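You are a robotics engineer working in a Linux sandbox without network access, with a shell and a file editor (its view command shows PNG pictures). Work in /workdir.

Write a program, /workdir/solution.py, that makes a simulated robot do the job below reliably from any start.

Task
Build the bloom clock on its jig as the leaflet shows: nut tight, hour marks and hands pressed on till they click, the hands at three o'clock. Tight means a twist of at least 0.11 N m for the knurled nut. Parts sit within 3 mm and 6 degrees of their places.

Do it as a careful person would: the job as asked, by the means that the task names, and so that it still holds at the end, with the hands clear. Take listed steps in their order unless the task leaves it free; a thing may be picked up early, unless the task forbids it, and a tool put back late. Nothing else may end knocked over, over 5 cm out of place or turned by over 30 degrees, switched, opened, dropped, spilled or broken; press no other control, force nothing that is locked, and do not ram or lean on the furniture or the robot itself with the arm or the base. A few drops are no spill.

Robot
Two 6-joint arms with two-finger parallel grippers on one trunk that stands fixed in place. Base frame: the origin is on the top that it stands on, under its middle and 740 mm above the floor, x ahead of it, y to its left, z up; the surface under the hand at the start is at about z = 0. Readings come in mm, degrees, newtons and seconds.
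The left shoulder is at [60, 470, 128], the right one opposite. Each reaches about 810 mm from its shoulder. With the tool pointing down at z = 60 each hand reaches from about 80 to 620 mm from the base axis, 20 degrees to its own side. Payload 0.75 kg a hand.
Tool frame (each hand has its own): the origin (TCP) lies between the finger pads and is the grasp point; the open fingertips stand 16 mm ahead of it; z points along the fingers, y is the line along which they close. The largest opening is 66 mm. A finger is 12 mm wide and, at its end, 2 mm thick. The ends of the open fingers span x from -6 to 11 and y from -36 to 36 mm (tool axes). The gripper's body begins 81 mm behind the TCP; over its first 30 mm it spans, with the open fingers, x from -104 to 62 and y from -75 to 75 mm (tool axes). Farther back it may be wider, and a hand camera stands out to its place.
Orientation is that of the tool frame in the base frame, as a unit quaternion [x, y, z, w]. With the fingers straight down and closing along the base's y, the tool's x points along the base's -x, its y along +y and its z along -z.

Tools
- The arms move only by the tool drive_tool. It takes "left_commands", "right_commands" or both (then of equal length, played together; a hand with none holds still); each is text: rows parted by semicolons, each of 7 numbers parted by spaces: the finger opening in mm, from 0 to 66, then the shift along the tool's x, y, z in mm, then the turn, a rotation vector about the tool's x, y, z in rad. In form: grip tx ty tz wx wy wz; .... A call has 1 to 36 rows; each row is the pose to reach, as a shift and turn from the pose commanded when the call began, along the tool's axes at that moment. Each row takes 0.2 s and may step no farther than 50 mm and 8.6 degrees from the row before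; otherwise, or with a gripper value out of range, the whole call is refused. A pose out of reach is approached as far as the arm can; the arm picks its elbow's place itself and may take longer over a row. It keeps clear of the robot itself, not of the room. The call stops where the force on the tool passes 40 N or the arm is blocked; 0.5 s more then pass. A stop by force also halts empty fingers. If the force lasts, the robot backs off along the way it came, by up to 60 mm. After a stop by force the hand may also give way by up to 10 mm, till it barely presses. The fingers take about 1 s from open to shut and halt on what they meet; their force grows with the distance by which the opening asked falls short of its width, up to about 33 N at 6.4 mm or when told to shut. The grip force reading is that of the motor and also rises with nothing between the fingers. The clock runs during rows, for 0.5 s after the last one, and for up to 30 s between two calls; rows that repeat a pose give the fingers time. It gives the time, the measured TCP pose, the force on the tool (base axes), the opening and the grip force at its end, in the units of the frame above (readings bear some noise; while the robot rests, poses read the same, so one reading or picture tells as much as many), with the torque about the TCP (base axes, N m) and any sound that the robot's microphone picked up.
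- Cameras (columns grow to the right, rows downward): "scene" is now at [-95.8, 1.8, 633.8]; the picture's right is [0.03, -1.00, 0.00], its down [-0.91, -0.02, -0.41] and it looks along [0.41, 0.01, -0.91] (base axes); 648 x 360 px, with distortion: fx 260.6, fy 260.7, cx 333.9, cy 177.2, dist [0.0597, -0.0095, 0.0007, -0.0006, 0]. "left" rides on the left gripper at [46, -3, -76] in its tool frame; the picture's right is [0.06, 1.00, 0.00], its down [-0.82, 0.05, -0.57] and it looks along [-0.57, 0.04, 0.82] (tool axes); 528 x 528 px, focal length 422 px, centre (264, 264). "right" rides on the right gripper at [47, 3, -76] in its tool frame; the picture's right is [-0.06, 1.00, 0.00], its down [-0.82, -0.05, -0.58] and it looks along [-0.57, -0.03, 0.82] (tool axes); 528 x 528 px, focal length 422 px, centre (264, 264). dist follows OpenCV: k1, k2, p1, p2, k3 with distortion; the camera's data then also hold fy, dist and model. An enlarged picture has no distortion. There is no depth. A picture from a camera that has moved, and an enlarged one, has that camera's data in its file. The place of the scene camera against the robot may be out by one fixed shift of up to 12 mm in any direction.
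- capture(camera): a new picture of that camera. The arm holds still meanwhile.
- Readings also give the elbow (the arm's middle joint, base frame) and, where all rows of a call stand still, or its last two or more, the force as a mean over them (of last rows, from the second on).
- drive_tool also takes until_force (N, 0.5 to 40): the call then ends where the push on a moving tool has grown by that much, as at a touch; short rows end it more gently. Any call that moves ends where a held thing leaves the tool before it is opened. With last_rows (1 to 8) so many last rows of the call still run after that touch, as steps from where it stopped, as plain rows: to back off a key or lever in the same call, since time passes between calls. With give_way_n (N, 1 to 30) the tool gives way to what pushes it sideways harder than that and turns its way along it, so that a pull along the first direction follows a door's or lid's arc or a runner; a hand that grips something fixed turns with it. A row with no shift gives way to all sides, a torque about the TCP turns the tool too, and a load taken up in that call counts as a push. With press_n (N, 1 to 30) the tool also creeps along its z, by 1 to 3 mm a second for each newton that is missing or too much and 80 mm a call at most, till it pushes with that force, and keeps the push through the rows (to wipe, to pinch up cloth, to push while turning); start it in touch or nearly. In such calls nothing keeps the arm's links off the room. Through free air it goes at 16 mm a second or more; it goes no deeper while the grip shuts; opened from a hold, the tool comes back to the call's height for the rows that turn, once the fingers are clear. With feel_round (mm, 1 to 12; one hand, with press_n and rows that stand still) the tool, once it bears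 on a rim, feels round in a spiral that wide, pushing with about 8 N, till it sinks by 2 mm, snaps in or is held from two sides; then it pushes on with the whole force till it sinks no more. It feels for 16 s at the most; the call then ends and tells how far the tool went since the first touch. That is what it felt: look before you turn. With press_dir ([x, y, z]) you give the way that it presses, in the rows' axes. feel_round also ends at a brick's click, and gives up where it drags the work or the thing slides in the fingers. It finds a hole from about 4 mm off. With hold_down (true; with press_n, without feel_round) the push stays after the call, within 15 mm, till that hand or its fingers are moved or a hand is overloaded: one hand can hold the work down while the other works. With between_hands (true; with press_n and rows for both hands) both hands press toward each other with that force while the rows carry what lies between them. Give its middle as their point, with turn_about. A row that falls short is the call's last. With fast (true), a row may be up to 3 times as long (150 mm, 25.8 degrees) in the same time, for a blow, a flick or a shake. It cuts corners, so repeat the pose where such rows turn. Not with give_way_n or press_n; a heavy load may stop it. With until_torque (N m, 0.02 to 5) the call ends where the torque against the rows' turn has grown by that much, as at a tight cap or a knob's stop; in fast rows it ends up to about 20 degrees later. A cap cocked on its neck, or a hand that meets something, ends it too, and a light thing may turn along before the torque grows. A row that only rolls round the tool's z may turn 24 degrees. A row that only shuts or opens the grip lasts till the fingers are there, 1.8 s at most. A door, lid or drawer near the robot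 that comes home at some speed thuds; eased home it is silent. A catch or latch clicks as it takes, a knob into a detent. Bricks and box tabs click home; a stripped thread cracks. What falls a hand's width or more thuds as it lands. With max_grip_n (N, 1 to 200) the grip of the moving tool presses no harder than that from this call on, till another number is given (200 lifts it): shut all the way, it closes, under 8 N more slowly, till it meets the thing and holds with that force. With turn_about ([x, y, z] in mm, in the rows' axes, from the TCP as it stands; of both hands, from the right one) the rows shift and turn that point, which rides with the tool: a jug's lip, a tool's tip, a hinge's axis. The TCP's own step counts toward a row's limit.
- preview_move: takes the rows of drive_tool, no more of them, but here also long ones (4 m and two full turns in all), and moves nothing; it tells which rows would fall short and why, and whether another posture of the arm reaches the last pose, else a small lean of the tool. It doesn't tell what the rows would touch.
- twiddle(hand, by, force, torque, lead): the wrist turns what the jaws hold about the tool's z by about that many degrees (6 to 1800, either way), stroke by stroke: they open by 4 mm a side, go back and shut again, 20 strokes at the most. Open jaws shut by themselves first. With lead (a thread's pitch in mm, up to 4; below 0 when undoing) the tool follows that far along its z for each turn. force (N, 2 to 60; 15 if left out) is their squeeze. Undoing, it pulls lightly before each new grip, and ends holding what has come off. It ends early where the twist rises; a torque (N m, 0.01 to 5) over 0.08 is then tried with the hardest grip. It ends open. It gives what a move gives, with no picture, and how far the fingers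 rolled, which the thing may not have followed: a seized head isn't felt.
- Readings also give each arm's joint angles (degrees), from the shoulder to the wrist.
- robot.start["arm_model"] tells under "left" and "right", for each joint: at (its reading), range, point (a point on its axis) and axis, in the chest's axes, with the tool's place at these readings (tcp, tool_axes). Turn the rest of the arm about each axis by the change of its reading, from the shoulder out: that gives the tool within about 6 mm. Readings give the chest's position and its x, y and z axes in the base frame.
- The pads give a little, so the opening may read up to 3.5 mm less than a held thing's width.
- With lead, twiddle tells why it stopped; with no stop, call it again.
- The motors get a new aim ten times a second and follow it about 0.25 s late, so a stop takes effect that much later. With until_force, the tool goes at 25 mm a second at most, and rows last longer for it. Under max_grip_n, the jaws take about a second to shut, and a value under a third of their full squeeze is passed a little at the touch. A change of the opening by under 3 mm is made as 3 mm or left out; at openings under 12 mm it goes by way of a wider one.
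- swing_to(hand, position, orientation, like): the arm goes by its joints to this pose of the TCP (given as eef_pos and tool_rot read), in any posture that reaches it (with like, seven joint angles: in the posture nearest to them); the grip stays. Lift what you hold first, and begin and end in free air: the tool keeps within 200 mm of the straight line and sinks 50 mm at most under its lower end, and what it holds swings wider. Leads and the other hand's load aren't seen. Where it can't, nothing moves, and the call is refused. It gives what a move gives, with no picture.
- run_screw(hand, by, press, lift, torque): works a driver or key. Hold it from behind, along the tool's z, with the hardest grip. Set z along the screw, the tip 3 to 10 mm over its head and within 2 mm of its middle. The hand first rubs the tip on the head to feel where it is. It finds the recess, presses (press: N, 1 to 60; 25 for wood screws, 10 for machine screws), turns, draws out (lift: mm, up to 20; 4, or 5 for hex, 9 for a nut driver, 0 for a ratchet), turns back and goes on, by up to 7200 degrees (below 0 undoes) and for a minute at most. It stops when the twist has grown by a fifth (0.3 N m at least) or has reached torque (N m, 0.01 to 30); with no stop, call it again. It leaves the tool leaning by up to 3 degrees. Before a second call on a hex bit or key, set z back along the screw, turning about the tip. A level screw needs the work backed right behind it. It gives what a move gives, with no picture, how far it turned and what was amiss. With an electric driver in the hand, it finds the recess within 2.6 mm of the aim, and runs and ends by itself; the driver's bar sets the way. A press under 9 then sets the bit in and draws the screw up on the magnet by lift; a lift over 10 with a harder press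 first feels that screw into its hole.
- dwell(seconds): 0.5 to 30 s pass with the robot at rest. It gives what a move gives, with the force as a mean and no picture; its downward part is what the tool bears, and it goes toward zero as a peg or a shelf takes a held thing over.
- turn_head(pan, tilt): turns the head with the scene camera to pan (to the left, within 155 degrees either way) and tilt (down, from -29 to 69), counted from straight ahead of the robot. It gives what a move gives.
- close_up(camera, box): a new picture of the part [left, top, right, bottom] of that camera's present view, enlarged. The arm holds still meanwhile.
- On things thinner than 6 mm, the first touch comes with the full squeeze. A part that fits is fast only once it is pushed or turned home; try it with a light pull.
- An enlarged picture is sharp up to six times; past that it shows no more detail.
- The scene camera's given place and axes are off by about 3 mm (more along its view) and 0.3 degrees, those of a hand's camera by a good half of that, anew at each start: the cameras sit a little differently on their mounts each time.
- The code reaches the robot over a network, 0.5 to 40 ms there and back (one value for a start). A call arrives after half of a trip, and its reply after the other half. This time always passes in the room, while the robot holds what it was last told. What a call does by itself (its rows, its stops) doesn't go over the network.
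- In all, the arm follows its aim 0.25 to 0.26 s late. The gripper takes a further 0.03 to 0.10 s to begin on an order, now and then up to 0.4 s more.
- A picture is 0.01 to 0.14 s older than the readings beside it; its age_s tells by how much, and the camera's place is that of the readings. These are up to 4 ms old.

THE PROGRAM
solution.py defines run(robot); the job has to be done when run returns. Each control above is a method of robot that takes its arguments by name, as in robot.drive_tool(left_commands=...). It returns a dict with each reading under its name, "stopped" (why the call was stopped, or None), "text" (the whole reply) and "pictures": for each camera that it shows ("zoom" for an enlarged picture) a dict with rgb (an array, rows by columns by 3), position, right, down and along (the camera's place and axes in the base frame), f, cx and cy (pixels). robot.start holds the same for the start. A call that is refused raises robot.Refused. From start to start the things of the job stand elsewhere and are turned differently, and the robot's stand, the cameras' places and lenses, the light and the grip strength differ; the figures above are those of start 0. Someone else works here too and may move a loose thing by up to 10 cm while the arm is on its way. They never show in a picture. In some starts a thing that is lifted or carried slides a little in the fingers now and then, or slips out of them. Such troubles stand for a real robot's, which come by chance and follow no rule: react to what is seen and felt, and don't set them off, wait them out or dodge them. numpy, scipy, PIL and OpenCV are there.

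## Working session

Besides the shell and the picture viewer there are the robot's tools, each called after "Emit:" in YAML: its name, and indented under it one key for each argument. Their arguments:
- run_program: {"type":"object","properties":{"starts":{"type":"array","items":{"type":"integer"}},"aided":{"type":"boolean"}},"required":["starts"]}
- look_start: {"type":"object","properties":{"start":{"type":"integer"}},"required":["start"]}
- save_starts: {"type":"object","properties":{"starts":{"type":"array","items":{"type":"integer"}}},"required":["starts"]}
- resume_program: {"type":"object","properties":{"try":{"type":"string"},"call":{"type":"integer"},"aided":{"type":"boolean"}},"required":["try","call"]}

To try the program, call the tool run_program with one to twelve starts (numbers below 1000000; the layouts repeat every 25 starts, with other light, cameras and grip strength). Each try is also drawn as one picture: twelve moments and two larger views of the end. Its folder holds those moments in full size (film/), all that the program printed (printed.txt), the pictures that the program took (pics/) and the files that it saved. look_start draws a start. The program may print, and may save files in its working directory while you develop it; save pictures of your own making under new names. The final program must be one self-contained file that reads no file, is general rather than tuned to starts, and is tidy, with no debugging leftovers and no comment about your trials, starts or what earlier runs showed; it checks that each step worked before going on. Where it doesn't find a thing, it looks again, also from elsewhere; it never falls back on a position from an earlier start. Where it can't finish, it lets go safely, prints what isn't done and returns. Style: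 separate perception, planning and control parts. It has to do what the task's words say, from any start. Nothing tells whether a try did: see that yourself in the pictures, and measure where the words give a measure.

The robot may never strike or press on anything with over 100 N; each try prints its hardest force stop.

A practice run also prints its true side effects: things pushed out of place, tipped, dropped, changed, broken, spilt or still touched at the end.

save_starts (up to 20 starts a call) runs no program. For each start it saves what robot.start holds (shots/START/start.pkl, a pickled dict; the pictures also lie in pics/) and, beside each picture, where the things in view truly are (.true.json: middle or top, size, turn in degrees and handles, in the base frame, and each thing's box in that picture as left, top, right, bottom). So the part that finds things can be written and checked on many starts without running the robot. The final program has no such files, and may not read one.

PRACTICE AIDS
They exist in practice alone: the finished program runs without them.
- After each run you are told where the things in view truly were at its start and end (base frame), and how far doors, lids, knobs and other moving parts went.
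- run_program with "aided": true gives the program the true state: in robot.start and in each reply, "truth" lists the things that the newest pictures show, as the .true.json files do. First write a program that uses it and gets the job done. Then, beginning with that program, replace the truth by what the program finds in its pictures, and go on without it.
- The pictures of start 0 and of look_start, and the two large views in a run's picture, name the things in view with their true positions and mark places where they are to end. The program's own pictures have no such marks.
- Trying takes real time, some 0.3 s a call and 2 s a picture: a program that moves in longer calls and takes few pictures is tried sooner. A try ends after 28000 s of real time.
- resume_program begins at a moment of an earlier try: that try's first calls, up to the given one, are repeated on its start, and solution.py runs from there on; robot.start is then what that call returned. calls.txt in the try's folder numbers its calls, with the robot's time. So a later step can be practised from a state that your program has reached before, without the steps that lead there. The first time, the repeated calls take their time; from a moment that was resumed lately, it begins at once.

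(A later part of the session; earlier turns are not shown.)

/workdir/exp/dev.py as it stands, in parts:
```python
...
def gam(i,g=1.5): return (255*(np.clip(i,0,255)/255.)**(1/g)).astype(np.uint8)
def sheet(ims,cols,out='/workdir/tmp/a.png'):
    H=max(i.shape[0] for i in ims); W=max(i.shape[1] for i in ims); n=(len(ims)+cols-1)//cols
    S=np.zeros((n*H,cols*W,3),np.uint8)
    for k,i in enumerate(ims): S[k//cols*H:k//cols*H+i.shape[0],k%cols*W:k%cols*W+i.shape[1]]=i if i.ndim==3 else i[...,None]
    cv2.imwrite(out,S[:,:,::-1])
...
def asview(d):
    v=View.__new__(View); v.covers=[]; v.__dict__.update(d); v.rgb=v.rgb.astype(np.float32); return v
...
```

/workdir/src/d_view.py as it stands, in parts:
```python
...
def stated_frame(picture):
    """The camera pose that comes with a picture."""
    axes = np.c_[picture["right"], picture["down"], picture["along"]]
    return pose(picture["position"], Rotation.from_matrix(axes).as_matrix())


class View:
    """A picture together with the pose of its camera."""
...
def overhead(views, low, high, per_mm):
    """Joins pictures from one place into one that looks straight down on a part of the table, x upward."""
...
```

```bash
cd /workdir; cat src/d_zedges.py src/e_face.py src/j_calibration.py src/m_arm.py src/n_cameras.py
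```

```text
# ======================================================================================
# Perception: fitting outlines to edges
# ======================================================================================

def polygon_edges(corners, step, closed=True, trim=0.0):
    """Points along a polygon's sides, each with the side's direction (n x 2 x 3)."""
    corners, edges = np.asarray(corners, float), []
    for start, end in zip(corners, np.roll(corners, -1, 0)[:None if closed else -1]):
        length = np.linalg.norm(end - start) - 2 * trim
        count, way = max(1, int(round(length / step))), unit(end - start)
        edges += [(start + way * (trim + length * (index + 0.5) / count), way) for index in range(count)]
    return np.array(edges)


def circle_edges(radius, height, count=48):
    return np.stack([circle(radius, height, count), circle(1.0, 0.0, count) @ rot_z(-90)], 1)


def silhouette_edges(view, frame, corners, step):
    """The edges that bound a convex body in a picture, counterclockwise as it is seen."""
    pixels = view.project(apply(frame, corners)).astype(np.float32)
    return polygon_edges(corners[cv2.convexHull(pixels, clockwise=True, returnPoints=False).ravel()], step)


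def measure_edges(view, image, frame, edges, reach):
    """Looks across each edge for the sharpest step: gives its pixel, the edge's normal and the step's height.

    In a one-channel image only steps count that are brighter on the edge's left.
    """
    points = apply(frame, edges[:, 0])
    pixels = view.project(points)
    along = unit(view.project(points + 0.01 * edges[:, 1] @ frame[:3, :3].T) - pixels)
    normals = np.c_[-along[:, 1], along[:, 0]]
    span = max(reach * view.scale(points.mean(0)), 2.5)
    steps = np.arange(-14, 15) * span / 12
    lines = pixels[:, None] + steps[:, None] * normals[:, None]
    profiles = np.mean([view.sample(image, lines + aside * along[:, None]) for aside in (-2, -1, 0, 1, 2)], 0)
    falls = profiles[:, :-3] - profiles[:, 3:] + profiles[:, 1:-2] - profiles[:, 2:-1]
    falls = np.linalg.norm(falls, axis=2) if falls.ndim == 3 else falls
    middles = (steps[:-3] + steps[3:]) / 2
    best = 1 + np.argmax((falls * (1 - 0.4 * (middles / span) ** 2))[:, 1:-1], axis=1)
    before, at, after = (falls[np.arange(len(best)), best + side] for side in (-1, 0, 1))
    fine = np.clip(0.5 * (before - after) / np.minimum(before - 2 * at + after, -1e-9), -1, 1)
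    found = pixels + (middles[best] + fine * span / 12)[:, None] * normals
    return found, normals, np.where(view.shows(pixels, 3) & ~view.hidden(points), at, -1.0)


def fit_outline(views, outline, frame, spreads, reaches):
    """Moves a thing's frame till its outline lies on the edges in the pictures.

    outline(view, frame) lists (image, edges, least step); spreads tell how far each shift and turn, along
    the thing's own axes, may be off. Gives the frame and the share of the outline in sight that was met.
    """
    free, spreads = np.flatnonzero(spreads), np.asarray(spreads, float)
    start, change = frame, np.zeros(6)
    for reach in reaches:
        seen, in_sight = [], 0
        for view in views:
            for image, edges, least in outline(view, frame):
                found, normals, heights = measure_edges(view, image, frame, edges, reach)
                clear = heights > least
                in_sight += (heights > -1).sum()
                seen.append((view, edges[clear, 0], found[clear], normals[clear] / view.scale(frame[:3, 3])))
        if sum(len(points) for _, points, _, _ in seen) < 8:
            return frame, 0.0
        scatter = max(reach / 6, 0.35 / min(view.scale(frame[:3, 3]) for view in views))

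        def misses(values):
            change[free] = values
            moved = start @ nudge(change)
            across = np.concatenate([((view.project(apply(moved, points)) - found) * normals).sum(1)
                                     for view, points, found, normals in seen]) / scatter
            return np.r_[np.sign(across) * np.sqrt(np.log1p(across ** 2)), values / spreads[free]]

        fit = least_squares(misses, change[free], method="lm", max_nfev=12 * (len(free) + 1))
        change[free] = fit.x
        frame = start @ nudge(change)
    return frame, float((np.abs(fit.fun[:-len(free)]) < 1.35).sum() / max(in_sight, 1))

# ======================================================================================
# Perception: the painted face
# ======================================================================================

def ring_image(view):
    return view.channel(0, 1.25, -1)


def search_face(view, guess, reach, variants):
    """Tries variants of a guessed pose, each shifted within reach; gives that at which most hour rings show."""
    per_mm, margin = 1.5, int(reach * 1.5)
    flat = view.flatten(ring_image(view), guess, reach + 100, per_mm)
    answers = {}
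    for size, radii in RING_RADII.items():
        answer = np.clip(cv2.filter2D(flat, -1, ring_kernel(*radii, 1.3, per_mm)), -5, 20)
        answers[size] = cv2.GaussianBlur(cv2.dilate(answer, np.ones((3, 3))), (0, 0), 1.0)
    eye, best = apply(inverse(guess), view.eye), (-np.inf,)
    for variant in variants:
        rays = apply(inverse(guess) @ variant, HOUR_HOLES) - eye
        cells = np.round(per_mm * np.clip(eye - rays * eye[2] / rays[:, 2:], -99, 99)[:, :2]).astype(int) + len(flat) // 2
        total = sum(answers[size][row - margin:row + margin + 1, column - margin:column + margin + 1]
                    for size, (row, column) in zip(HOUR_SIZE, cells))
        place, score = peak(total)
        if score > best[0]:
            best = (score, shifted(variant, guess[:3, :2] @ place / per_mm))
    return best[1]


def face_variants(view, guess, turns, tilts=(0,), scales=(1,)):
    """A guessed pose turned about its axis, tilted toward the camera, and moved along the line of sight."""
    sight = guess[:3, 3] - view.eye
    across = unit(np.cross(sight, UP))
    return [pose(view.eye + scale * sight, nudge(np.r_[0, 0, 0, tilt * across])[:3, :3] @ guess[:3, :3] @ rot_z(turn))
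            for turn in turns for tilt in tilts for scale in scales]


def find_rings(view, face, hours, reach):
    """Pixels and strengths of the hour rings, each within reach of where the face's pose puts it."""
    image, pixels, strengths = ring_image(view), [], []
    per_mm = 4.0
    if view.scale(face[:3, 3]) > 1.5 * per_mm:
        per_mm = view.scale(face[:3, 3]) / 1.4
    for hour in hours:
        kernel = ring_kernel(*RING_RADII[HOUR_SIZE[hour]], 1.3, per_mm)
        hole = face @ pose(HOUR_HOLES[hour])
        patch = view.flatten(image, hole, len(kernel) // 2 / per_mm + reach, per_mm)
        place, strength = peak(cv2.matchTemplate(patch, kernel, cv2.TM_CCORR))
        pixels.append(view.project(apply(hole, [*place / per_mm, 0])))
        strengths.append(strength if view.shows(pixels[-1], 7 * view.scale(hole[:3, 3])) else 0.0)
    return np.array(pixels), np.array(strengths)


def fit_face(view, face, least=6, reaches=(5, 2, 1)):
    """The face's pose from its hour rings, given a guess within a few mm; None if too few show."""
    hours = np.arange(12)
    for reach in reaches:
        pixels, strengths = find_rings(view, face, hours, reach)
        clear = strengths > max(10.0, 0.55 * np.sort(strengths)[-4])
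        if clear.sum() < least:
            return None
        scale = view.scale(face[:3, 3])

        def misses(change):
            return (view.project(apply(face @ nudge(change), HOUR_HOLES[clear])) - pixels[clear]).ravel() / scale

        fit = least_squares(misses, np.zeros(6), loss="cauchy", f_scale=0.08 * reach ** 1.5)
        face = face @ nudge(fit.x)
    return face if (np.hypot(*fit.fun.reshape(-1, 2).T) < 0.3).sum() >= least else None


def face_upright(view, face):
    """Turns the face's frame by quarters till its x points to twelve, by the pink in the painting."""
    angles = -3.0 * (np.arange(120) - 2)
    points = np.array([[rot_z(angle)[:, 0] * radius for angle in angles] for radius in (62, 65, 83, 86)])
    pink = view.sample(view.channel(1, 0, -1), view.project(apply(face, points))).mean(0).reshape(24, 5).mean(1)
    likeness = [np.corrcoef(np.roll(pink, -6 * quarter), PINKNESS)[0, 1] for quarter in range(4)]
    return face @ pose(rotation=rot_z(-90 * int(np.argmax(likeness)))) if max(likeness) > 0.5 else None


def spot_face(view, around, reach):
    """The middle of the face's ring of purple paint, to about a centimetre."""
    middle, per_mm = pose(around), 0.5
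    red, green, blue = np.moveaxis(view.flatten(view.rgb, middle, reach + FACE_RADIUS, per_mm), -1, 0)
    paint = ((red > 1.3 * green + 3) & (blue > 1.15 * green + 2)).astype(np.float32)
    place, score = peak(cv2.filter2D(paint, -1, ring_kernel(55, FACE_RADIUS, 15, per_mm)))
    return apply(middle, [*place / per_mm, 0]) if score > 0.2 else None


# ======================================================================================
# Calibration: where the joints and the cameras truly are
# ======================================================================================

class Calibration:
    """Joint offsets and camera errors, fitted to sightings of the face and of the fingertips."""

    def __init__(self):
        self.offsets = {side: np.zeros(6) for side in SHOULDER}
        self.errors = {camera: np.zeros(6) for camera in ("left", "right", "scene")}
        self.stated_mounts = {side: [] for side in SHOULDER}
        self.stated_mount = {}
        self.finger_shifts = {side: [] for side in SHOULDER}
        self.faces = []
        self.sightings = []

    def note_mount(self, side, stated_tool, stated_camera):
        mounts = self.stated_mounts[side]
        mounts.append(inverse(stated_tool) @ stated_camera)
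        self.stated_mount[side] = pose(np.mean([mount[:3, 3] for mount in mounts], 0),
                                       Rotation.from_matrix([mount[:3, :3] for mount in mounts]).mean().as_matrix())

    def mount(self, side):
        """The true pose of a hand's camera in its tool frame."""
        return self.stated_mount[side] @ nudge(self.errors[side])

    def read_joints(self, side, stated_camera, like):
        return nearest_joints(side, stated_camera @ inverse(self.stated_mount[side]), like)

    def camera(self, name, stated, like):
        """The true pose of a camera that is stated to be at a pose, with the arm in a posture like this."""
        if name == "scene":
            return stated @ nudge(self.errors[name])
        return tool_pose(name, self.read_joints(name, stated, like) + self.offsets[name]) @ self.mount(name)

    def add_face(self, face):
        """Starts a new place at which the face lies still."""
        self.faces.append(face)

    def add_sighting(self, name, view, like, face):
        self.sightings.append((name, view.stated, like, inverse(view.frame) @ face, len(self.faces) - 1))

    def solve(self):
        """Fits everything anew; gives each sighting's miss in units of its expected scatter."""
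        sides, cameras = list(self.offsets), list(self.errors)
        reads = [None if name == "scene" else self.read_joints(name, stated, like)
                 for name, stated, like, _, _ in self.sightings]
        spreads = np.r_[np.full(12, 2.5), np.tile([1.0, 1.0, 1.0, 0.2, 0.2, 0.2], 2), 8, 8, 8, 0.3, 0.3, 0.3]

        def unpack(values):
            blocks = values.reshape(-1, 6)
            return dict(zip(sides, blocks[:2])), dict(zip(cameras, blocks[2:5])), \
                [face @ nudge(change) for face, change in zip(self.faces, blocks[5:])]

        def misses(values):
            offsets, errors, faces = unpack(values)
            fixes = {name: nudge(error) for name, error in errors.items()}
            result = []
            for (name, stated, _, seen, place), read in zip(self.sightings, reads):
                if name != "scene":
                    stated = tool_pose(name, read + offsets[name]) @ self.stated_mount[name]
                expected = inverse(stated @ fixes[name]) @ faces[place]
                turn = np.degrees(cv2.Rodrigues(expected[:3, :3] @ seen[:3, :3].T)[0].ravel())
                result += [(expected[:3, 3] - seen[:3, 3]) / (0.1 + 0.0006 * seen[2, 3]), turn / 0.08]
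            for side in sides:
                if self.finger_shifts[side]:
                    result.append((errors[side][:3] - np.median(self.finger_shifts[side], 0)) / 0.1)
            result += [face[:2, 2] / 0.002 for face in faces]
            result.append([(faces[0][2, 3] - FACE_REST_TOP - FACE_THICKNESS) / 0.2])
            return np.concatenate(result + [values[:30] / spreads])

        start = np.concatenate([*self.offsets.values(), *self.errors.values(), np.zeros(6 * len(self.faces))])
        fit = least_squares(misses, start, method="lm", max_nfev=5 * (len(start) + 1))
        self.offsets, self.errors, self.faces = unpack(fit.x)
        return np.sqrt((fit.fun[:6 * len(self.sightings)].reshape(-1, 6) ** 2).mean(1))


# ======================================================================================
# Control: one arm
# ======================================================================================

class Arm:
    """Drives one arm in true coordinates, allowing for its joints' offsets, sag and friction."""

    DITHER = np.array([0.35, 0.0, 0.7, 0.9, 0.9, 0.9])

    def __init__(self, robot, side):
        self.robot, self.side = robot, side
        self.offsets = np.zeros(6)
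        self.take(robot.start)
        self.aim = self.read.copy()
        self.grip = WIDE_OPEN

    def take(self, reply):
        self.reply = reply
        self.stated = pose(reply[self.side + "_eef_pos"], Rotation.from_quat(reply[self.side + "_tool_rot"]).as_matrix())
        angles = np.delete(reply[self.side + "_joint angles"], 2) * JOINT_SENSE[self.side]
        try:
            self.read = nearest_joints(self.side, self.stated, angles)
        except Trouble:
            self.read = angles
        self.opening = reply[self.side + "_opening"]
        return reply

    @property
    def joints(self):
        return self.read + self.offsets

    @property
    def tool(self):
        return tool_pose(self.side, self.joints)

    def drive(self, aims, grip=None, **options):
        """Sends joint aims, one for each row."""
        self.grip = self.grip if grip is None else float(np.clip(grip, 0, WIDE_OPEN))
        for first in range(0, len(aims), 36):
            back, rows = inverse(tool_pose(self.side, self.aim)), []
            for aim in aims[first:first + 36]:
                step = back @ tool_pose(self.side, aim)
                rows.append(" ".join(f"{v:.5f}" for v in (self.grip, *step[:3, 3], *np.radians(turn_vector(step[:3, :3])))))
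            self.take(self.robot.drive_tool(**{self.side + "_commands": "; ".join(rows)}, **options))
            self.aim = np.array(aim)
            if self.reply["stopped"]:
                break
        return self.reply

    def swing(self, aim):
        goal = tool_pose(self.side, aim)
        self.take(self.robot.swing_to(hand=self.side, position=goal[:3, 3].tolist(),
                                      orientation=Rotation.from_matrix(goal[:3, :3]).as_quat().tolist(),
                                      like=np.insert(aim * JOINT_SENSE[self.side], 2, 0).tolist()))
        self.aim = np.array(aim)
        return self.reply


# ======================================================================================
# Control: the cameras
# ======================================================================================

class Cameras:
    """Takes pictures and gives them their true camera poses."""

    def __init__(self, robot, arms, calibration):
        self.robot, self.arms, self.calibration = robot, arms, calibration
        self.last = dict(robot.start["pictures"])
        for side, arm in arms.items():
            calibration.note_mount(side, arm.stated, stated_frame(self.last[side]))

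    def view_of(self, name, picture):
        like = self.arms[name].read if name in self.arms else None
        return View(picture, self.calibration.camera(name, stated_frame(picture), like))

    def whole(self, name):
        self.last[name] = self.robot.capture(camera=name)["pictures"][name]
        return self.view_of(name, self.last[name])

    def present(self, name):
        """How the camera stands now, without taking a picture."""
        if name == "scene":
            return self.view_of(name, self.last[name])
        return View(self.last[name], self.arms[name].tool @ self.calibration.mount(name))

    def close(self, name, point, radius):
        """An enlarged picture of a ball round a point."""
        present = self.present(name)
        half = np.clip(radius * present.scale(point), present.size[1] / 12, present.size[1] / 2)
        half = half * present.size / present.size[1]
        middle = np.clip(present.project(point), half, present.size - half)
        box = [int(round(value)) for value in (*(middle - half), *(middle + half))]
        return self.view_of(name, self.robot.close_up(camera=name, box=box)["pictures"]["zoom"])
```

```bash
cd /workdir; cat exp/dev.py exp/calib.py exp/e9.py exp/e7.py exp/e8.py; cat build.sh; ls runs; ls shots/0 shots/0/pics; cat shots/0/pics/*scene.true.json | head -c 3000
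```

```text
import glob,json,pickle,os,sys,time
for _f in sorted(glob.glob('/workdir/src/*.py')): exec(compile(open(_f).read(),_f,'exec'))
np.set_printoptions(precision=2, suppress=True, linewidth=200)
def loadpic(f):
    c=json.load(open(f[:-4]+'.json')); c={k:(np.array(v) if isinstance(v,list) else v) for k,v in c.items()}
    c['rgb']=cv2.imread(f)[:,:,::-1].copy(); return c
def gam(i,g=1.5): return (255*(np.clip(i,0,255)/255.)**(1/g)).astype(np.uint8)
def sheet(ims,cols,out='/workdir/tmp/a.png'):
    H=max(i.shape[0] for i in ims); W=max(i.shape[1] for i in ims); n=(len(ims)+cols-1)//cols
    S=np.zeros((n*H,cols*W,3),np.uint8)
    for k,i in enumerate(ims): S[k//cols*H:k//cols*H+i.shape[0],k%cols*W:k%cols*W+i.shape[1]]=i if i.ndim==3 else i[...,None]
    cv2.imwrite(out,S[:,:,::-1])
def dots(im,px,col=(0,255,0),r=1):
    for p in np.reshape(px,(-1,2)):
        if np.all(np.abs(p)<5000): cv2.circle(im,tuple(int(v) for v in np.round((p-.5)*16)),int(r*16),col,-1,cv2.LINE_AA,4)
def lastrun(start): return sorted(glob.glob(f'/workdir/runs/*_start{start}'))[-1]
def asview(d):
    v=View.__new__(View); v.covers=[]; v.__dict__.update(d); v.rgb=v.rgb.astype(np.float32); return v
def fit_dims(views,model,x0,reaches,prior=None,show=None):
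    """model(x,k,view)->list of (image, frame, edges); edges must keep their count"""
    x=np.array(x0,float)
    for reach in reaches:
        obs=[]
        for k,v in enumerate(views):
            for j,(im,fr,e) in enumerate(model(x,k,v)):
                f,n,h=measure_edges(v,im,fr,e,reach); obs.append((k,j,f,n/v.scale(apply(fr,e[0,0])),h>8))
        def res(x):
            M={k:model(x,k,v) for k,v in enumerate(views)}
            r=np.concatenate([((views[k].project(apply(M[k][j][1],M[k][j][2][:,0]))-f)*n).sum(1)[ok] for k,j,f,n,ok in obs])/(reach/8)
            return np.r_[r,(x-x0)/(prior if prior is not None else 100)]
        r=least_squares(res,x,loss='cauchy',max_nfev=15); x=r.x
    if show is not None:
        ims=[]
        for k,v in enumerate(views):
            im=gam(v.rgb,1.3).copy()
            for _,fr,e in model(x,k,v): dots(im,v.project(apply(fr,e[:,0])),(0,0,255),1)
            ims.append(im)
        show.extend(ims)
    return x,np.median(np.abs(r.fun))*reach/8
def seg(a,b,n=10):
    a,b=np.array(a,float),np.array(b,float); t=(np.arange(n)+1.)/(n+1)
    return np.stack([a+t[:,None]*(b-a),np.tile(unit(b-a),(n,1))],1)
import pickle,time
np.set_printoptions(precision=2, suppress=True, linewidth=200)
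SIGHT=unit(np.array([-47,0,84.]))
def looking(side,target,azimuth,slant,distance,roll):
    # camera looks at target, along a line 'slant' from straight down, toward 'azimuth'
    way=rot_z(azimuth)@rot_y(-slant)@-UP
    base=rot_z(azimuth)@TOOL_DOWN@rot_z(roll)
    R=swing_onto(base@SIGHT,way)@base
    return pose(target-distance*way-R@[47,0,-76],R)
def calibrate(robot):
    arms={s:Arm(robot,s) for s in SHOULDER}; cal=Calibration(); cams=Cameras(robot,arms,cal)
    robot.turn_head(pan=-10,tilt=58)
    v=cams.whole('scene'); p=spot_face(v,[280,0,51],300)
    v=cams.close('scene',p,115); g=pose(p)
    f=fit_face(v,search_face(v,g,20,face_variants(v,g,np.arange(-45,45,1.5),scales=(.97,1,1.03))))
    f=face_upright(v,f); cal.add_face(f); cal.add_sighting('scene',v,None,f); cal.solve()
    for side,arm in arms.items():
        c=cal.faces[0][:3,3]; az=heading(c-SHOULDER[side]); sg=1 if side=='left' else -1
        views=[(0,25,300,0),(0,10,230,100),(40,45,300,40),(0,20,400,-100),(-40,45,300,-50),(0,5,220,-10)] if side=='left' else \
              [(0,35,350,0),(0,48,330,95),(-25,55,330,40),(0,52,520,0),(0,48,380,-95),(25,55,330,-30)]
        for k,(a,sl,d,roll) in enumerate(views):
            T=looking(side,c,az+a,sl,d,roll); s=joint_solutions(side,T)
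            s=[q for q in s if np.all(q>JOINT_LOW+5) and np.all(q<JOINT_HIGH-5)]
            if not s: print('skip',side,k); continue
            q=min(s,key=lambda q:abs(q[3]))
            try: arm.swing(q-arm.offsets)
            except robot.Refused as e: print('refused',side,k,e); continue
            arm.drive([arm.aim]*3)
            v=cams.close(side,c,150 if k<2 else 110); cal.note_mount(side,arm.stated,v.stated)
            g=cal.faces[0]; p=spot_face(v,c,100)
            if p is None: print('unseen',side,k); continue
            R=swing_onto(c-v.eye,p-v.eye); g=pose(v.eye+R@(c-v.eye),R@g[:3,:3])
            f=fit_face(v,search_face(v,g,15,face_variants(v,g,np.arange(-9,9.1,1.5),(-6,-3,0,3,6),(.94,.97,1,1.03,1.06))))
            if f is None: print('nofit',side,k); continue
            cal.add_sighting(side,v,arm.read,f); t=time.process_time(); m=cal.solve(); arm.offsets=cal.offsets[side]
            print(side,k,T[:3,3].round(),q.round(),(f[:3,3]-c),cal.offsets[side],round(time.process_time()-t,2))
        if side=='left': arm.swing(joint_solutions(side,pose([390,470,280],TOOL_DOWN))[0]-arm.offsets)
    print(m,cal.errors,cal.faces[0][:3,3],heading(cal.faces[0][:3,0]))
    return arms,cal,cams
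import pickle
def run(robot):
    robot.turn_head(pan=-17,tilt=56)
    p=robot.capture(camera='scene')['pictures']['scene']; v=View(p,stated_frame(p))
    g=np.array([[x,y,0] for x in range(0,641,20) for y in range(-600,321,20)],float); g=g[np.hypot(g[:,0]-60,g[:,1]+470)>90]
    px=np.clip(v.project(g),1,v.size-1); tile=np.maximum(0.52*v.focal[0],108)*v.size/v.size[0]; step=tile-8
    low=px.min(0); out=[]
    for cell in sorted({tuple(c) for c in ((px-low)//step).astype(int)}):
        c=np.clip(low+np.array(cell)*step-4,0,v.size-tile)
        out.append(robot.close_up(camera='scene',box=[int(round(x)) for x in (*c,*(c+tile))])['pictures']['zoom'])
    pickle.dump(out,open('log.pkl','wb'))
import pickle
def run(robot):
    a=Arm(robot,'right'); log=[]; rng=np.random.default_rng(0)
    band=np.array([0.12,1.2,0.25,0.15,0.3,0.15]); sag=np.array([0,1.3,.37,-.07,0,0])
    for P in ([330,-300,140],[330,-60,140],[250,50,140]):
        q0=joint_solutions('right',pose(P,rot_z(heading(np.array(P)-SHOULDER['right']))@TOOL_DOWN))[0]
        a.swing(q0-sag); a.drive([a.aim]*3)
        for t in range(22):
            r0=a.read.copy(); c=r0-sag
            sg=np.where(np.abs(r0-q0)>.4,np.sign(q0-r0),rng.choice([-1,1],6))
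            amp=sg*(band*rng.uniform(.8,1.2,6)+rng.uniform(0,.5,6))
            n=2+t%2
            a.drive([c+amp]*n+[c+amp-sg*band]); log.append(('pulse',P,n,r0,amp,a.read.copy()))
        for t in range(12):
            aim=q0-sag+rng.normal(size=6)*.8
            a.drive([aim]*4); r=a.reply
            log.append(('still',P,aim,a.read.copy(),r.get('right_mean force'),r['right_ft_torque'],r['right_wrist_force']))
        pickle.dump(log,open('log.pkl','wb'))
    print(repr(r['right_tool_rot']),repr(r['right_joint angles']))
import pickle
def run(robot):
    a=Arm(robot,'right'); log=[]
    P=[330,-100,140]
    q0=joint_solutions('right',pose(P,rot_z(heading(np.array(P)-SHOULDER['right']))@TOOL_DOWN))[0]
    a.swing(q0)
    def rec(tag): log.append((tag,a.aim-q0,a.read-q0,np.delete(a.reply['right_joint angles'],2)-q0))
    for rep in range(2):
        a.drive([q0-.5]+[q0-1.6]*3); a.drive([q0-1,q0,q0]); rec('start')
        for k in range(1,15): a.drive([q0+.08*k]*2); rec('ramp%d'%rep)
    for k in range(4): a.drive([a.aim]*2); rec('same')
    for k in range(1,15): a.drive([a.aim+[.08,0,0,0,0,0]]*2); rec('q1')
    for rep in range(5):
        a.drive([q0-.5]+[q0-1.6]*3); a.drive([q0-1.6+.2*k for k in range(1,9)]+[q0]); rec('slow')
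    for rep in range(5):
        a.drive([q0-.5]+[q0-1.6]*3); a.drive([q0]*3); rec('fast')
    pickle.dump(log,open('log.pkl','wb'))
#!/bin/bash
# build.sh [extra.py]: src/*.py (+ an experiment) -> solution.py
cd /workdir; cat src/*.py $@ > solution.py; python3 -m py_compile solution.py
002_start0
003_start0
004_start1
005_start0
006_start0
007_start0
007_start1
007_start2
007_start3
008_start0
008_start3
008_start8
009_start3
010_start0
011_start0
011_start3
012_start3
012_start7
013_start3
014_start3
015_start10
015_start13
015_start16
015_start2
015_start5
015_start7
shots/0:
pics
start.pkl

shots/0/pics:
000_left.json
000_left.png
000_left.true.json
000_right.json
000_right.png
000_right.true.json
000_scene.json
000_scene.png
000_scene.true.json
{"time_s": 0.0, "things": [{"name": "clock movement", "centre": [197.0, -165.0, 25.0], "size": [56.0, 56.0, 50.0], "yaw": 7.0, "tilt": 0, "foot_top_z": [0.0, 50.0], "box": [388, 160, 415, 184]}, {"name": "rubber washer", "centre": [353.0, -357.0, 23.0], "size": [26.0, 26.0, 3.0], "yaw": -90.0, "tilt": 0, "foot_top_z": [21.0, 24.0], "box": [463, 115, 473, 123]}, {"name": "painted clock face", "centre": [250.0, 177.0, 48.0], "size": [180.0, 180.0, 6.0], "yaw": -124.0, "tilt": 0, "foot_top_z": [45.0, 51.0], "box": [231, 114, 303, 176]}, {"name": "knurled nut", "centre": [252.0, -284.0, 5.0], "size": [22.0, 22.0, 9.0], "yaw": -14.0, "tilt": 0, "foot_top_z": [0.0, 9.0], "box": [438, 150, 448, 159]}, {"name": "large hour mark", "centre": [427.0, -141.0, 7.0], "size": [19.0, 19.0, 14.0], "yaw": -92.0, "tilt": 0, "foot_top_z": [0.0, 14.0], "box": [382, 97, 390, 104]}, {"name": "small hour mark", "centre": [233.0, -239.0, 7.0], "size": [13.0, 13.0, 14.0], "yaw": -153.0, "tilt": 0, "foot_top_z": [0.0, 14.0], "box": [424, 157, 431, 163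]}, {"name": "large hour mark", "centre": [454.0, -228.0, 7.0], "size": [19.0, 19.0, 14.0], "yaw": -1.0, "tilt": 0, "foot_top_z": [0.0, 14.0], "box": [412, 90, 419, 97]}, {"name": "small hour mark", "centre": [317.0, -283.0, 14.0], "size": [13.0, 13.0, 14.0], "yaw": -90.0, "tilt": 0, "foot_top_z": [7.0, 21.0], "box": [439, 128, 444, 134]}, {"name": "small hour mark", "centre": [269.0, -338.0, 7.0], "size": [13.0, 13.0, 14.0], "yaw": -66.0, "tilt": 0, "foot_top_z": [0.0, 14.0], "box": [461, 145, 467, 151]}, {"name": "large hour mark", "centre": [494.0, -352.0, 7.0], "size": [19.0, 19.0, 14.0], "yaw": 22.0, "tilt": 0, "foot_top_z": [0.0, 14.0], "box": [452, 80, 460, 87]}, {"name": "small hour mark", "centre": [272.0, -184.0, 7.0], "size": [13.0, 13.0, 14.0], "yaw": 124.0, "tilt": 0, "foot_top_z": [0.0, 14.0], "box": [402, 144, 408, 150]}, {"name": "small hour mark", "centre": [353.0, -247.0, 14.0], "size": [13.0, 13.0, 14.0], "yaw": -90.0, "tilt": 0, "foot_top_z": [7.0, 21.0], "box": [424, 118, 430, 124]}, {"name": "large hour mark", "centre": [389.0, -319.0, 14.0], "size": [19.0, 19.0, 14.0], "yaw": -90.0, "tilt": 0, "foot_top_z": [7.0, 21.0], "box": [447, 107, 454, 114]}, {"name": "small hour mark", "centre": [353.0, -283.0, 14.0], "size": [13.0, 13.0, 14.0], "yaw": -90.0, "tilt": 0, "foot_top_z": [7.0, 21.0], "box": [437, 118, 443, 124]}, {"name": "small hour mark", "centre": [466.0, -282.0, 7.0], "size": [13.0, 13.0, 14.0], "yaw": -144.0, "tilt": 0, "foot_top_z": [0.0, 14.0], "box": [431, 88, 436, 93]}, {"name": "hour hand", "centre": [148.0, -296.0, 4.0], "size": [54.0, 14.0, 8.0], "yaw": 35.0, "tilt": 0, "foot_top_z": [0.0, 8.0], "box": [447, 184, 464, 201]}]}
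```

View /workdir/start0/pics/000_scene.png

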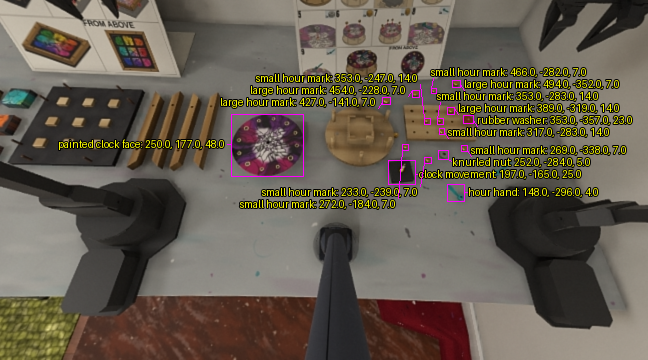

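```bash
cd /workdir; cat > tmp/t.py <<'E'
exec(open('/workdir/exp/dev.py').read())
ims=[]
for s in (13,):
    L=pickle.load(open(f'runs/015_start{s}/log.pkl','rb'))
    vs=[View(p,stated_frame(p)) for p in L]
    print([ (v.size, v.focal.round()) for v in vs][:2], vs[0].eye)
    o=overhead(vs,[-10,-610],[660,330],1.5)
    ims.append(gam(o.rgb,1.3))
sheet(ims,1)
L=pickle.load(open('runs/010_start0/log.pkl','rb'))
sheet([cv2.resize(gam(asview(L[i][2]).rgb,1.3),(352,352)) for i in (0,3,6,9,12,15,18,20,23,26,29,33)],4,'tmp/b.png')
E
python3 tmp/t.py
```

```text
[(array([648, 359]), array([1236., 1236.])), (array([648, 359]), array([1255., 1255.]))] [-85.6 -22.9 646.6]Traceback (most recent call last):
  File "/workdir/tmp/t.py", line 11, in <module>
    sheet([cv2.resize(gam(asview(L[i][2]).rgb,1.3),(352,352)) for i in (0,3,6,9,12,15,18,20,23,26,29,33)],4,'tmp/b.png')
                          ~~~~~~^^^^^^^^^
  File "<string>", line 18, in asview
ValueError: dictionary update sequence element #0 has length 5; 2 is required
```

View /workdir/tmp/a.png

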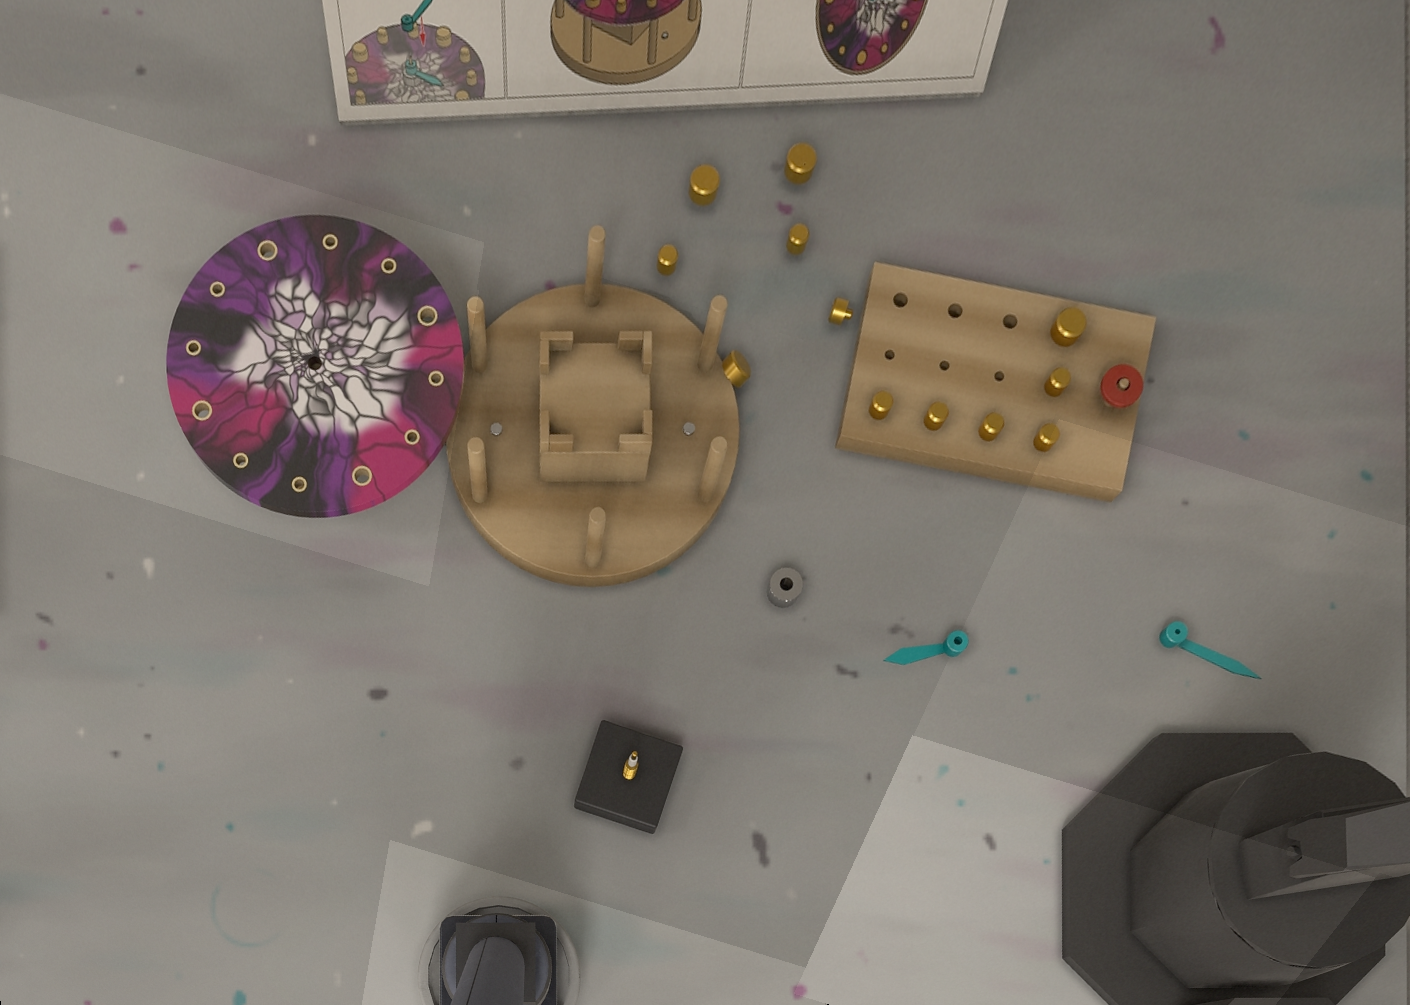

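View /workdir/tmp/b.png

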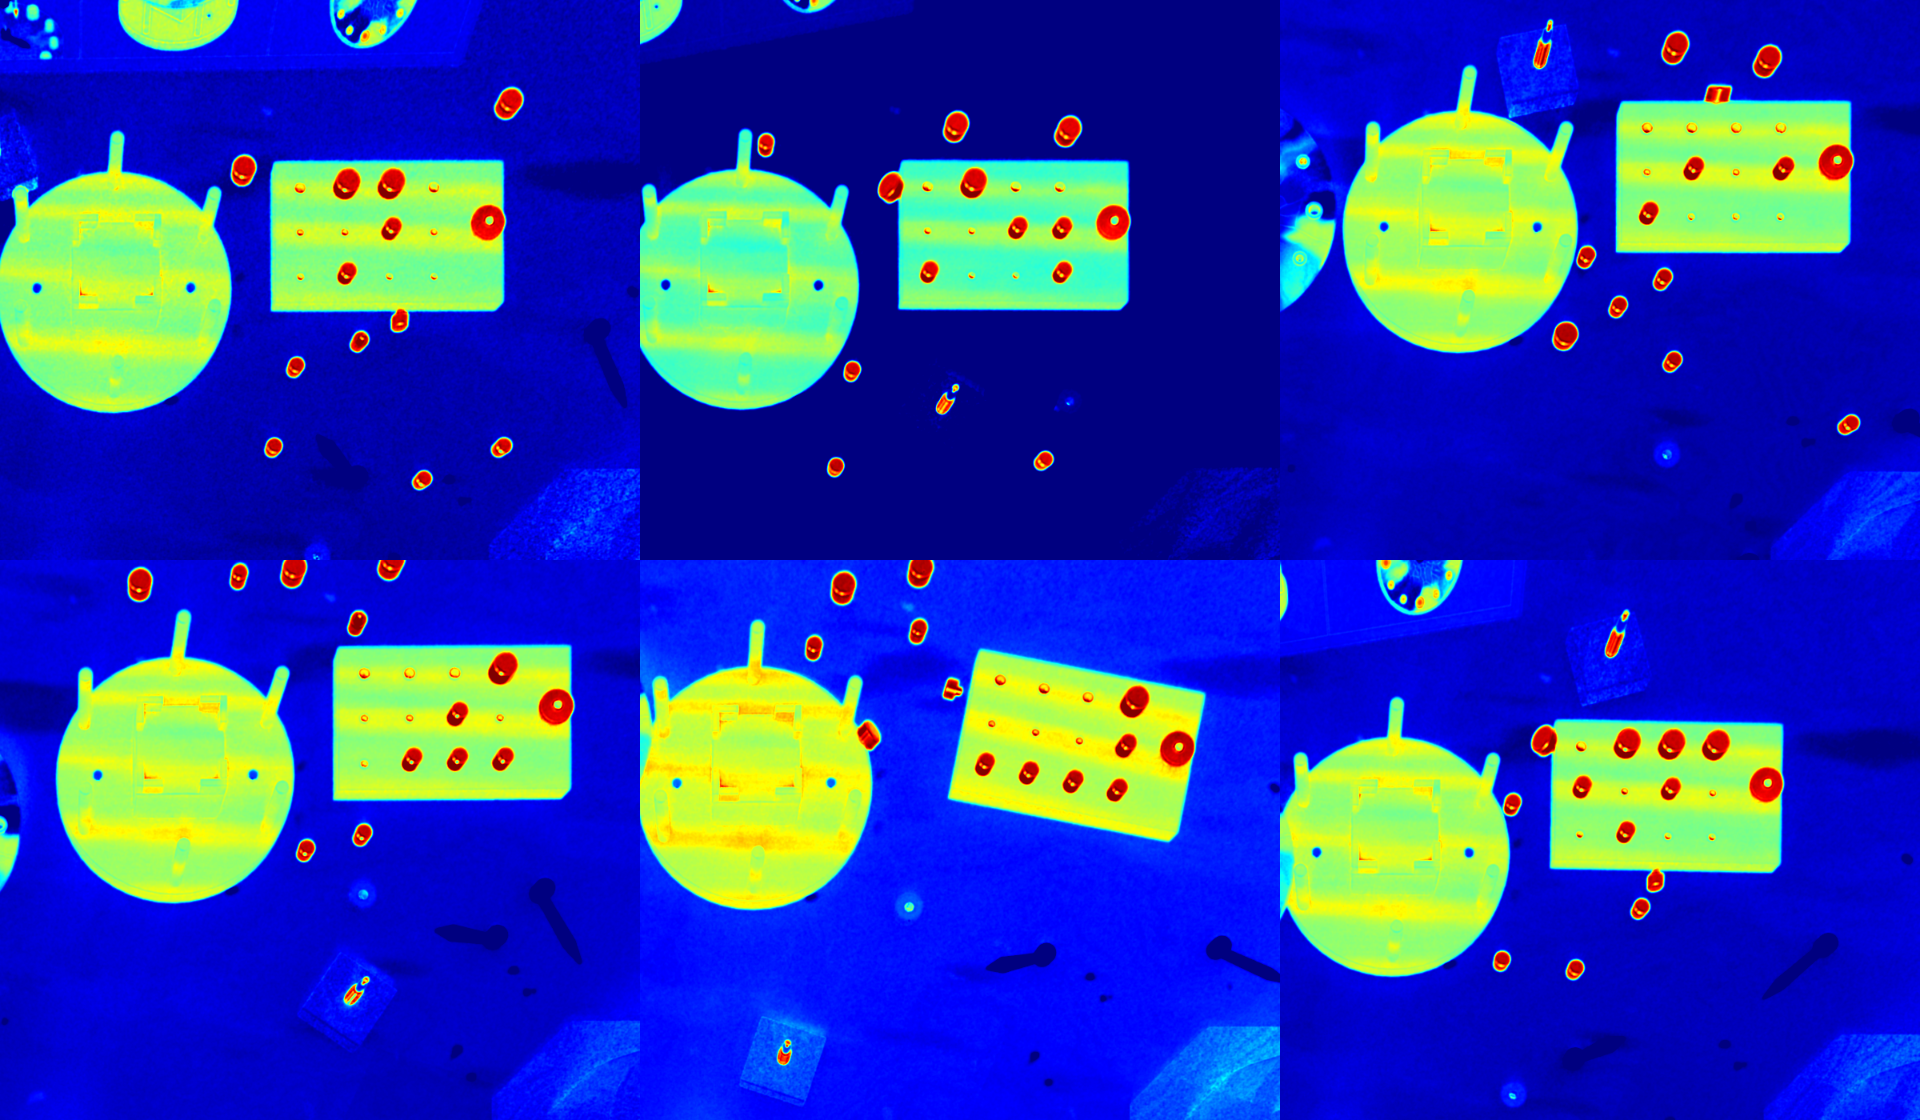

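```bash
cd /workdir; cat > tmp/t.py <<'E'
exec(open('/workdir/exp/dev.py').read())
L=pickle.load(open('runs/010_start0/log.pkl','rb'))
print(L[0][:2], type(L[0][2]), len(L[0]))
for i,l in enumerate(L): print(i,[type(x).__name__ for x in l], l[0])
E
python3 tmp/t.py | head -50; cat exp/e6.py; ls pics start0/pics
```

```text
[('small', array([ 272., -184.,    7.]), {'rgb': array([[[140, 133, 123],
        [148, 140, 132],
        [151, 144, 135],
        ...,
        [145, 138, 127],
        [146, 139, 127],
        [145, 137, 128]],

       [[147, 139, 130],
        [149, 142, 133],
        [149, 143, 132],
        ...,
        [145, 138, 127],
        [144, 137, 126],
        [145, 138, 128]],

       [[151, 144, 136],
        [150, 143, 134],
        [150, 142, 133],
        ...,
        [147, 138, 129],
        [146, 138, 127],
        [145, 138, 127]],

       ...,

       [[143, 136, 127],
        [147, 140, 129],
        [146, 140, 128],
        ...,
        [136, 129, 120],
        [137, 130, 120],
        [137, 129, 120]],

       [[146, 138, 128],
        [148, 140, 129],
        [146, 140, 129],
        ...,
        [135, 128, 119],
        [135, 128, 118],
        [136, 128, 117]],

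       [[148, 141, 131],
        [147, 141, 128],
        [147, 141, 129],
        ...,
        [135, 129, 119],
        [137, 130, 119],
        [137, 131, 119]]], shape=(528, 528, 3), dtype=uint8), 'size': array([528, 528]), 'focal': array([2532.1, 2532.1]), 'centre': array([252., 450.]), 'lens': None, 'stated': array([[  -0.77,    0.53,    0.36,  219.2 ],
       [   0.64,    0.66,    0.39, -260.5 ],
def run(robot):
    arms,cal,cams=calibrate(robot); a=arms['right']; log=[]
    def shot(tag,p,rad):
        v=cams.close('right',np.array(p,float),rad); v.rgb=v.rgb.astype(np.uint8); log.append((tag,np.array(p,float),v.__dict__,a.tool,a.opening))
    def goto(T):
        q=min(joint_solutions('right',T),key=lambda q:abs(q[3])); a.swing(q-a.offsets); a.drive([a.aim]*3)
    things=[('small',[272,-184,7],13),('large',[427,-141,7],16),('onboard',[317,-283,14],13),('washer',[353,-357,22],20),('nut',[252,-284,5],18),('hour',[148,-296,4],36),('minute',[218,-434,4],45),('movement',[197,-165,25],48),('nest',[317,-59,40],60),('flipped',[310,-161,7],13)]
    for name,p,rad in things:
        az=heading(np.array(p)-SHOULDER['right'])
        near=name in('minute','hour')
        for da,sl,d in ((0,30,190),(0,58 if not near else 8,260 if not near else 190),(75,45,220)):
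            if name in('movement','nest'): d+=30
            try: goto(looking('right',np.array(p,float),az+da,sl,d,0))
            except Exception as e: print(name,da,sl,str(e)[:100]); continue
            shot(name,p,rad)
    goto(pose([200,-230,130],rot_z(150)@TOOL_DOWN))
    for g in (66,45,26,14):
        a.drive([a.aim]*2,grip=g)
        for s in (1,-1): shot('tip',apply(a.tool,[2,s*(g/2+3),12]),14)
    pickle.dump((log,cal.__dict__),open('log.pkl','wb'))
pics:

start0/pics:
000_left.json
000_left.png
000_right.json
000_right.png
000_scene.json
000_scene.pngTraceback (most recent call last):
  File "/workdir/tmp/t.py", line 4, in <module>
    for i,l in enumerate(L): print(i,[type(x).__name__ for x in l], l[0])
                                                                    ~^^^
KeyError: 0
```

```bash
cd /workdir; cat > tmp/t.py <<'E'
exec(open('/workdir/exp/dev.py').read())
L=pickle.load(open('runs/010_start0/log.pkl','rb'))[0]
sheet([cv2.resize(gam(asview(L[i][2]).rgb,1.3),(352,352)) for i in (0,1,3,6,9,10,12,13,15,18,20,21,23,26,27,29,31,33,35,36)],5,'tmp/b.png')
E
python3 tmp/t.py; ls runs/010_start0/pics | head -80
```

```text
000_left.json
000_left.png
000_right.json
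000_right.png
000_scene.json
000_scene.png
002_scene.json
002_scene.png
003_zoom.json
003_zoom.png
006_zoom.json
006_zoom.png
010_zoom.json
010_zoom.png
013_zoom.json
013_zoom.png
017_zoom.json
017_zoom.png
020_zoom.json
020_zoom.png
024_zoom.json
024_zoom.png
029_zoom.json
029_zoom.png
032_zoom.json
032_zoom.png
036_zoom.json
036_zoom.png
039_zoom.json
039_zoom.png
043_zoom.json
043_zoom.png
046_zoom.json
046_zoom.png
050_zoom.json
050_zoom.png
053_zoom.json
053_zoom.png
057_zoom.json
057_zoom.png
060_zoom.json
060_zoom.png
064_zoom.json
064_zoom.png
067_zoom.json
067_zoom.png
071_zoom.json
071_zoom.png
074_zoom.json
074_zoom.png
078_zoom.json
078_zoom.png
081_zoom.json
081_zoom.png
085_zoom.json
085_zoom.png
088_zoom.json
088_zoom.png
092_zoom.json
092_zoom.png
095_zoom.json
095_zoom.png
099_zoom.json
099_zoom.png
102_zoom.json
102_zoom.png
106_zoom.json
106_zoom.png
110_zoom.json
110_zoom.png
114_zoom.json
114_zoom.png
117_zoom.json
117_zoom.png
121_zoom.json
121_zoom.png
124_zoom.json
124_zoom.png
128_zoom.json
128_zoom.png
```

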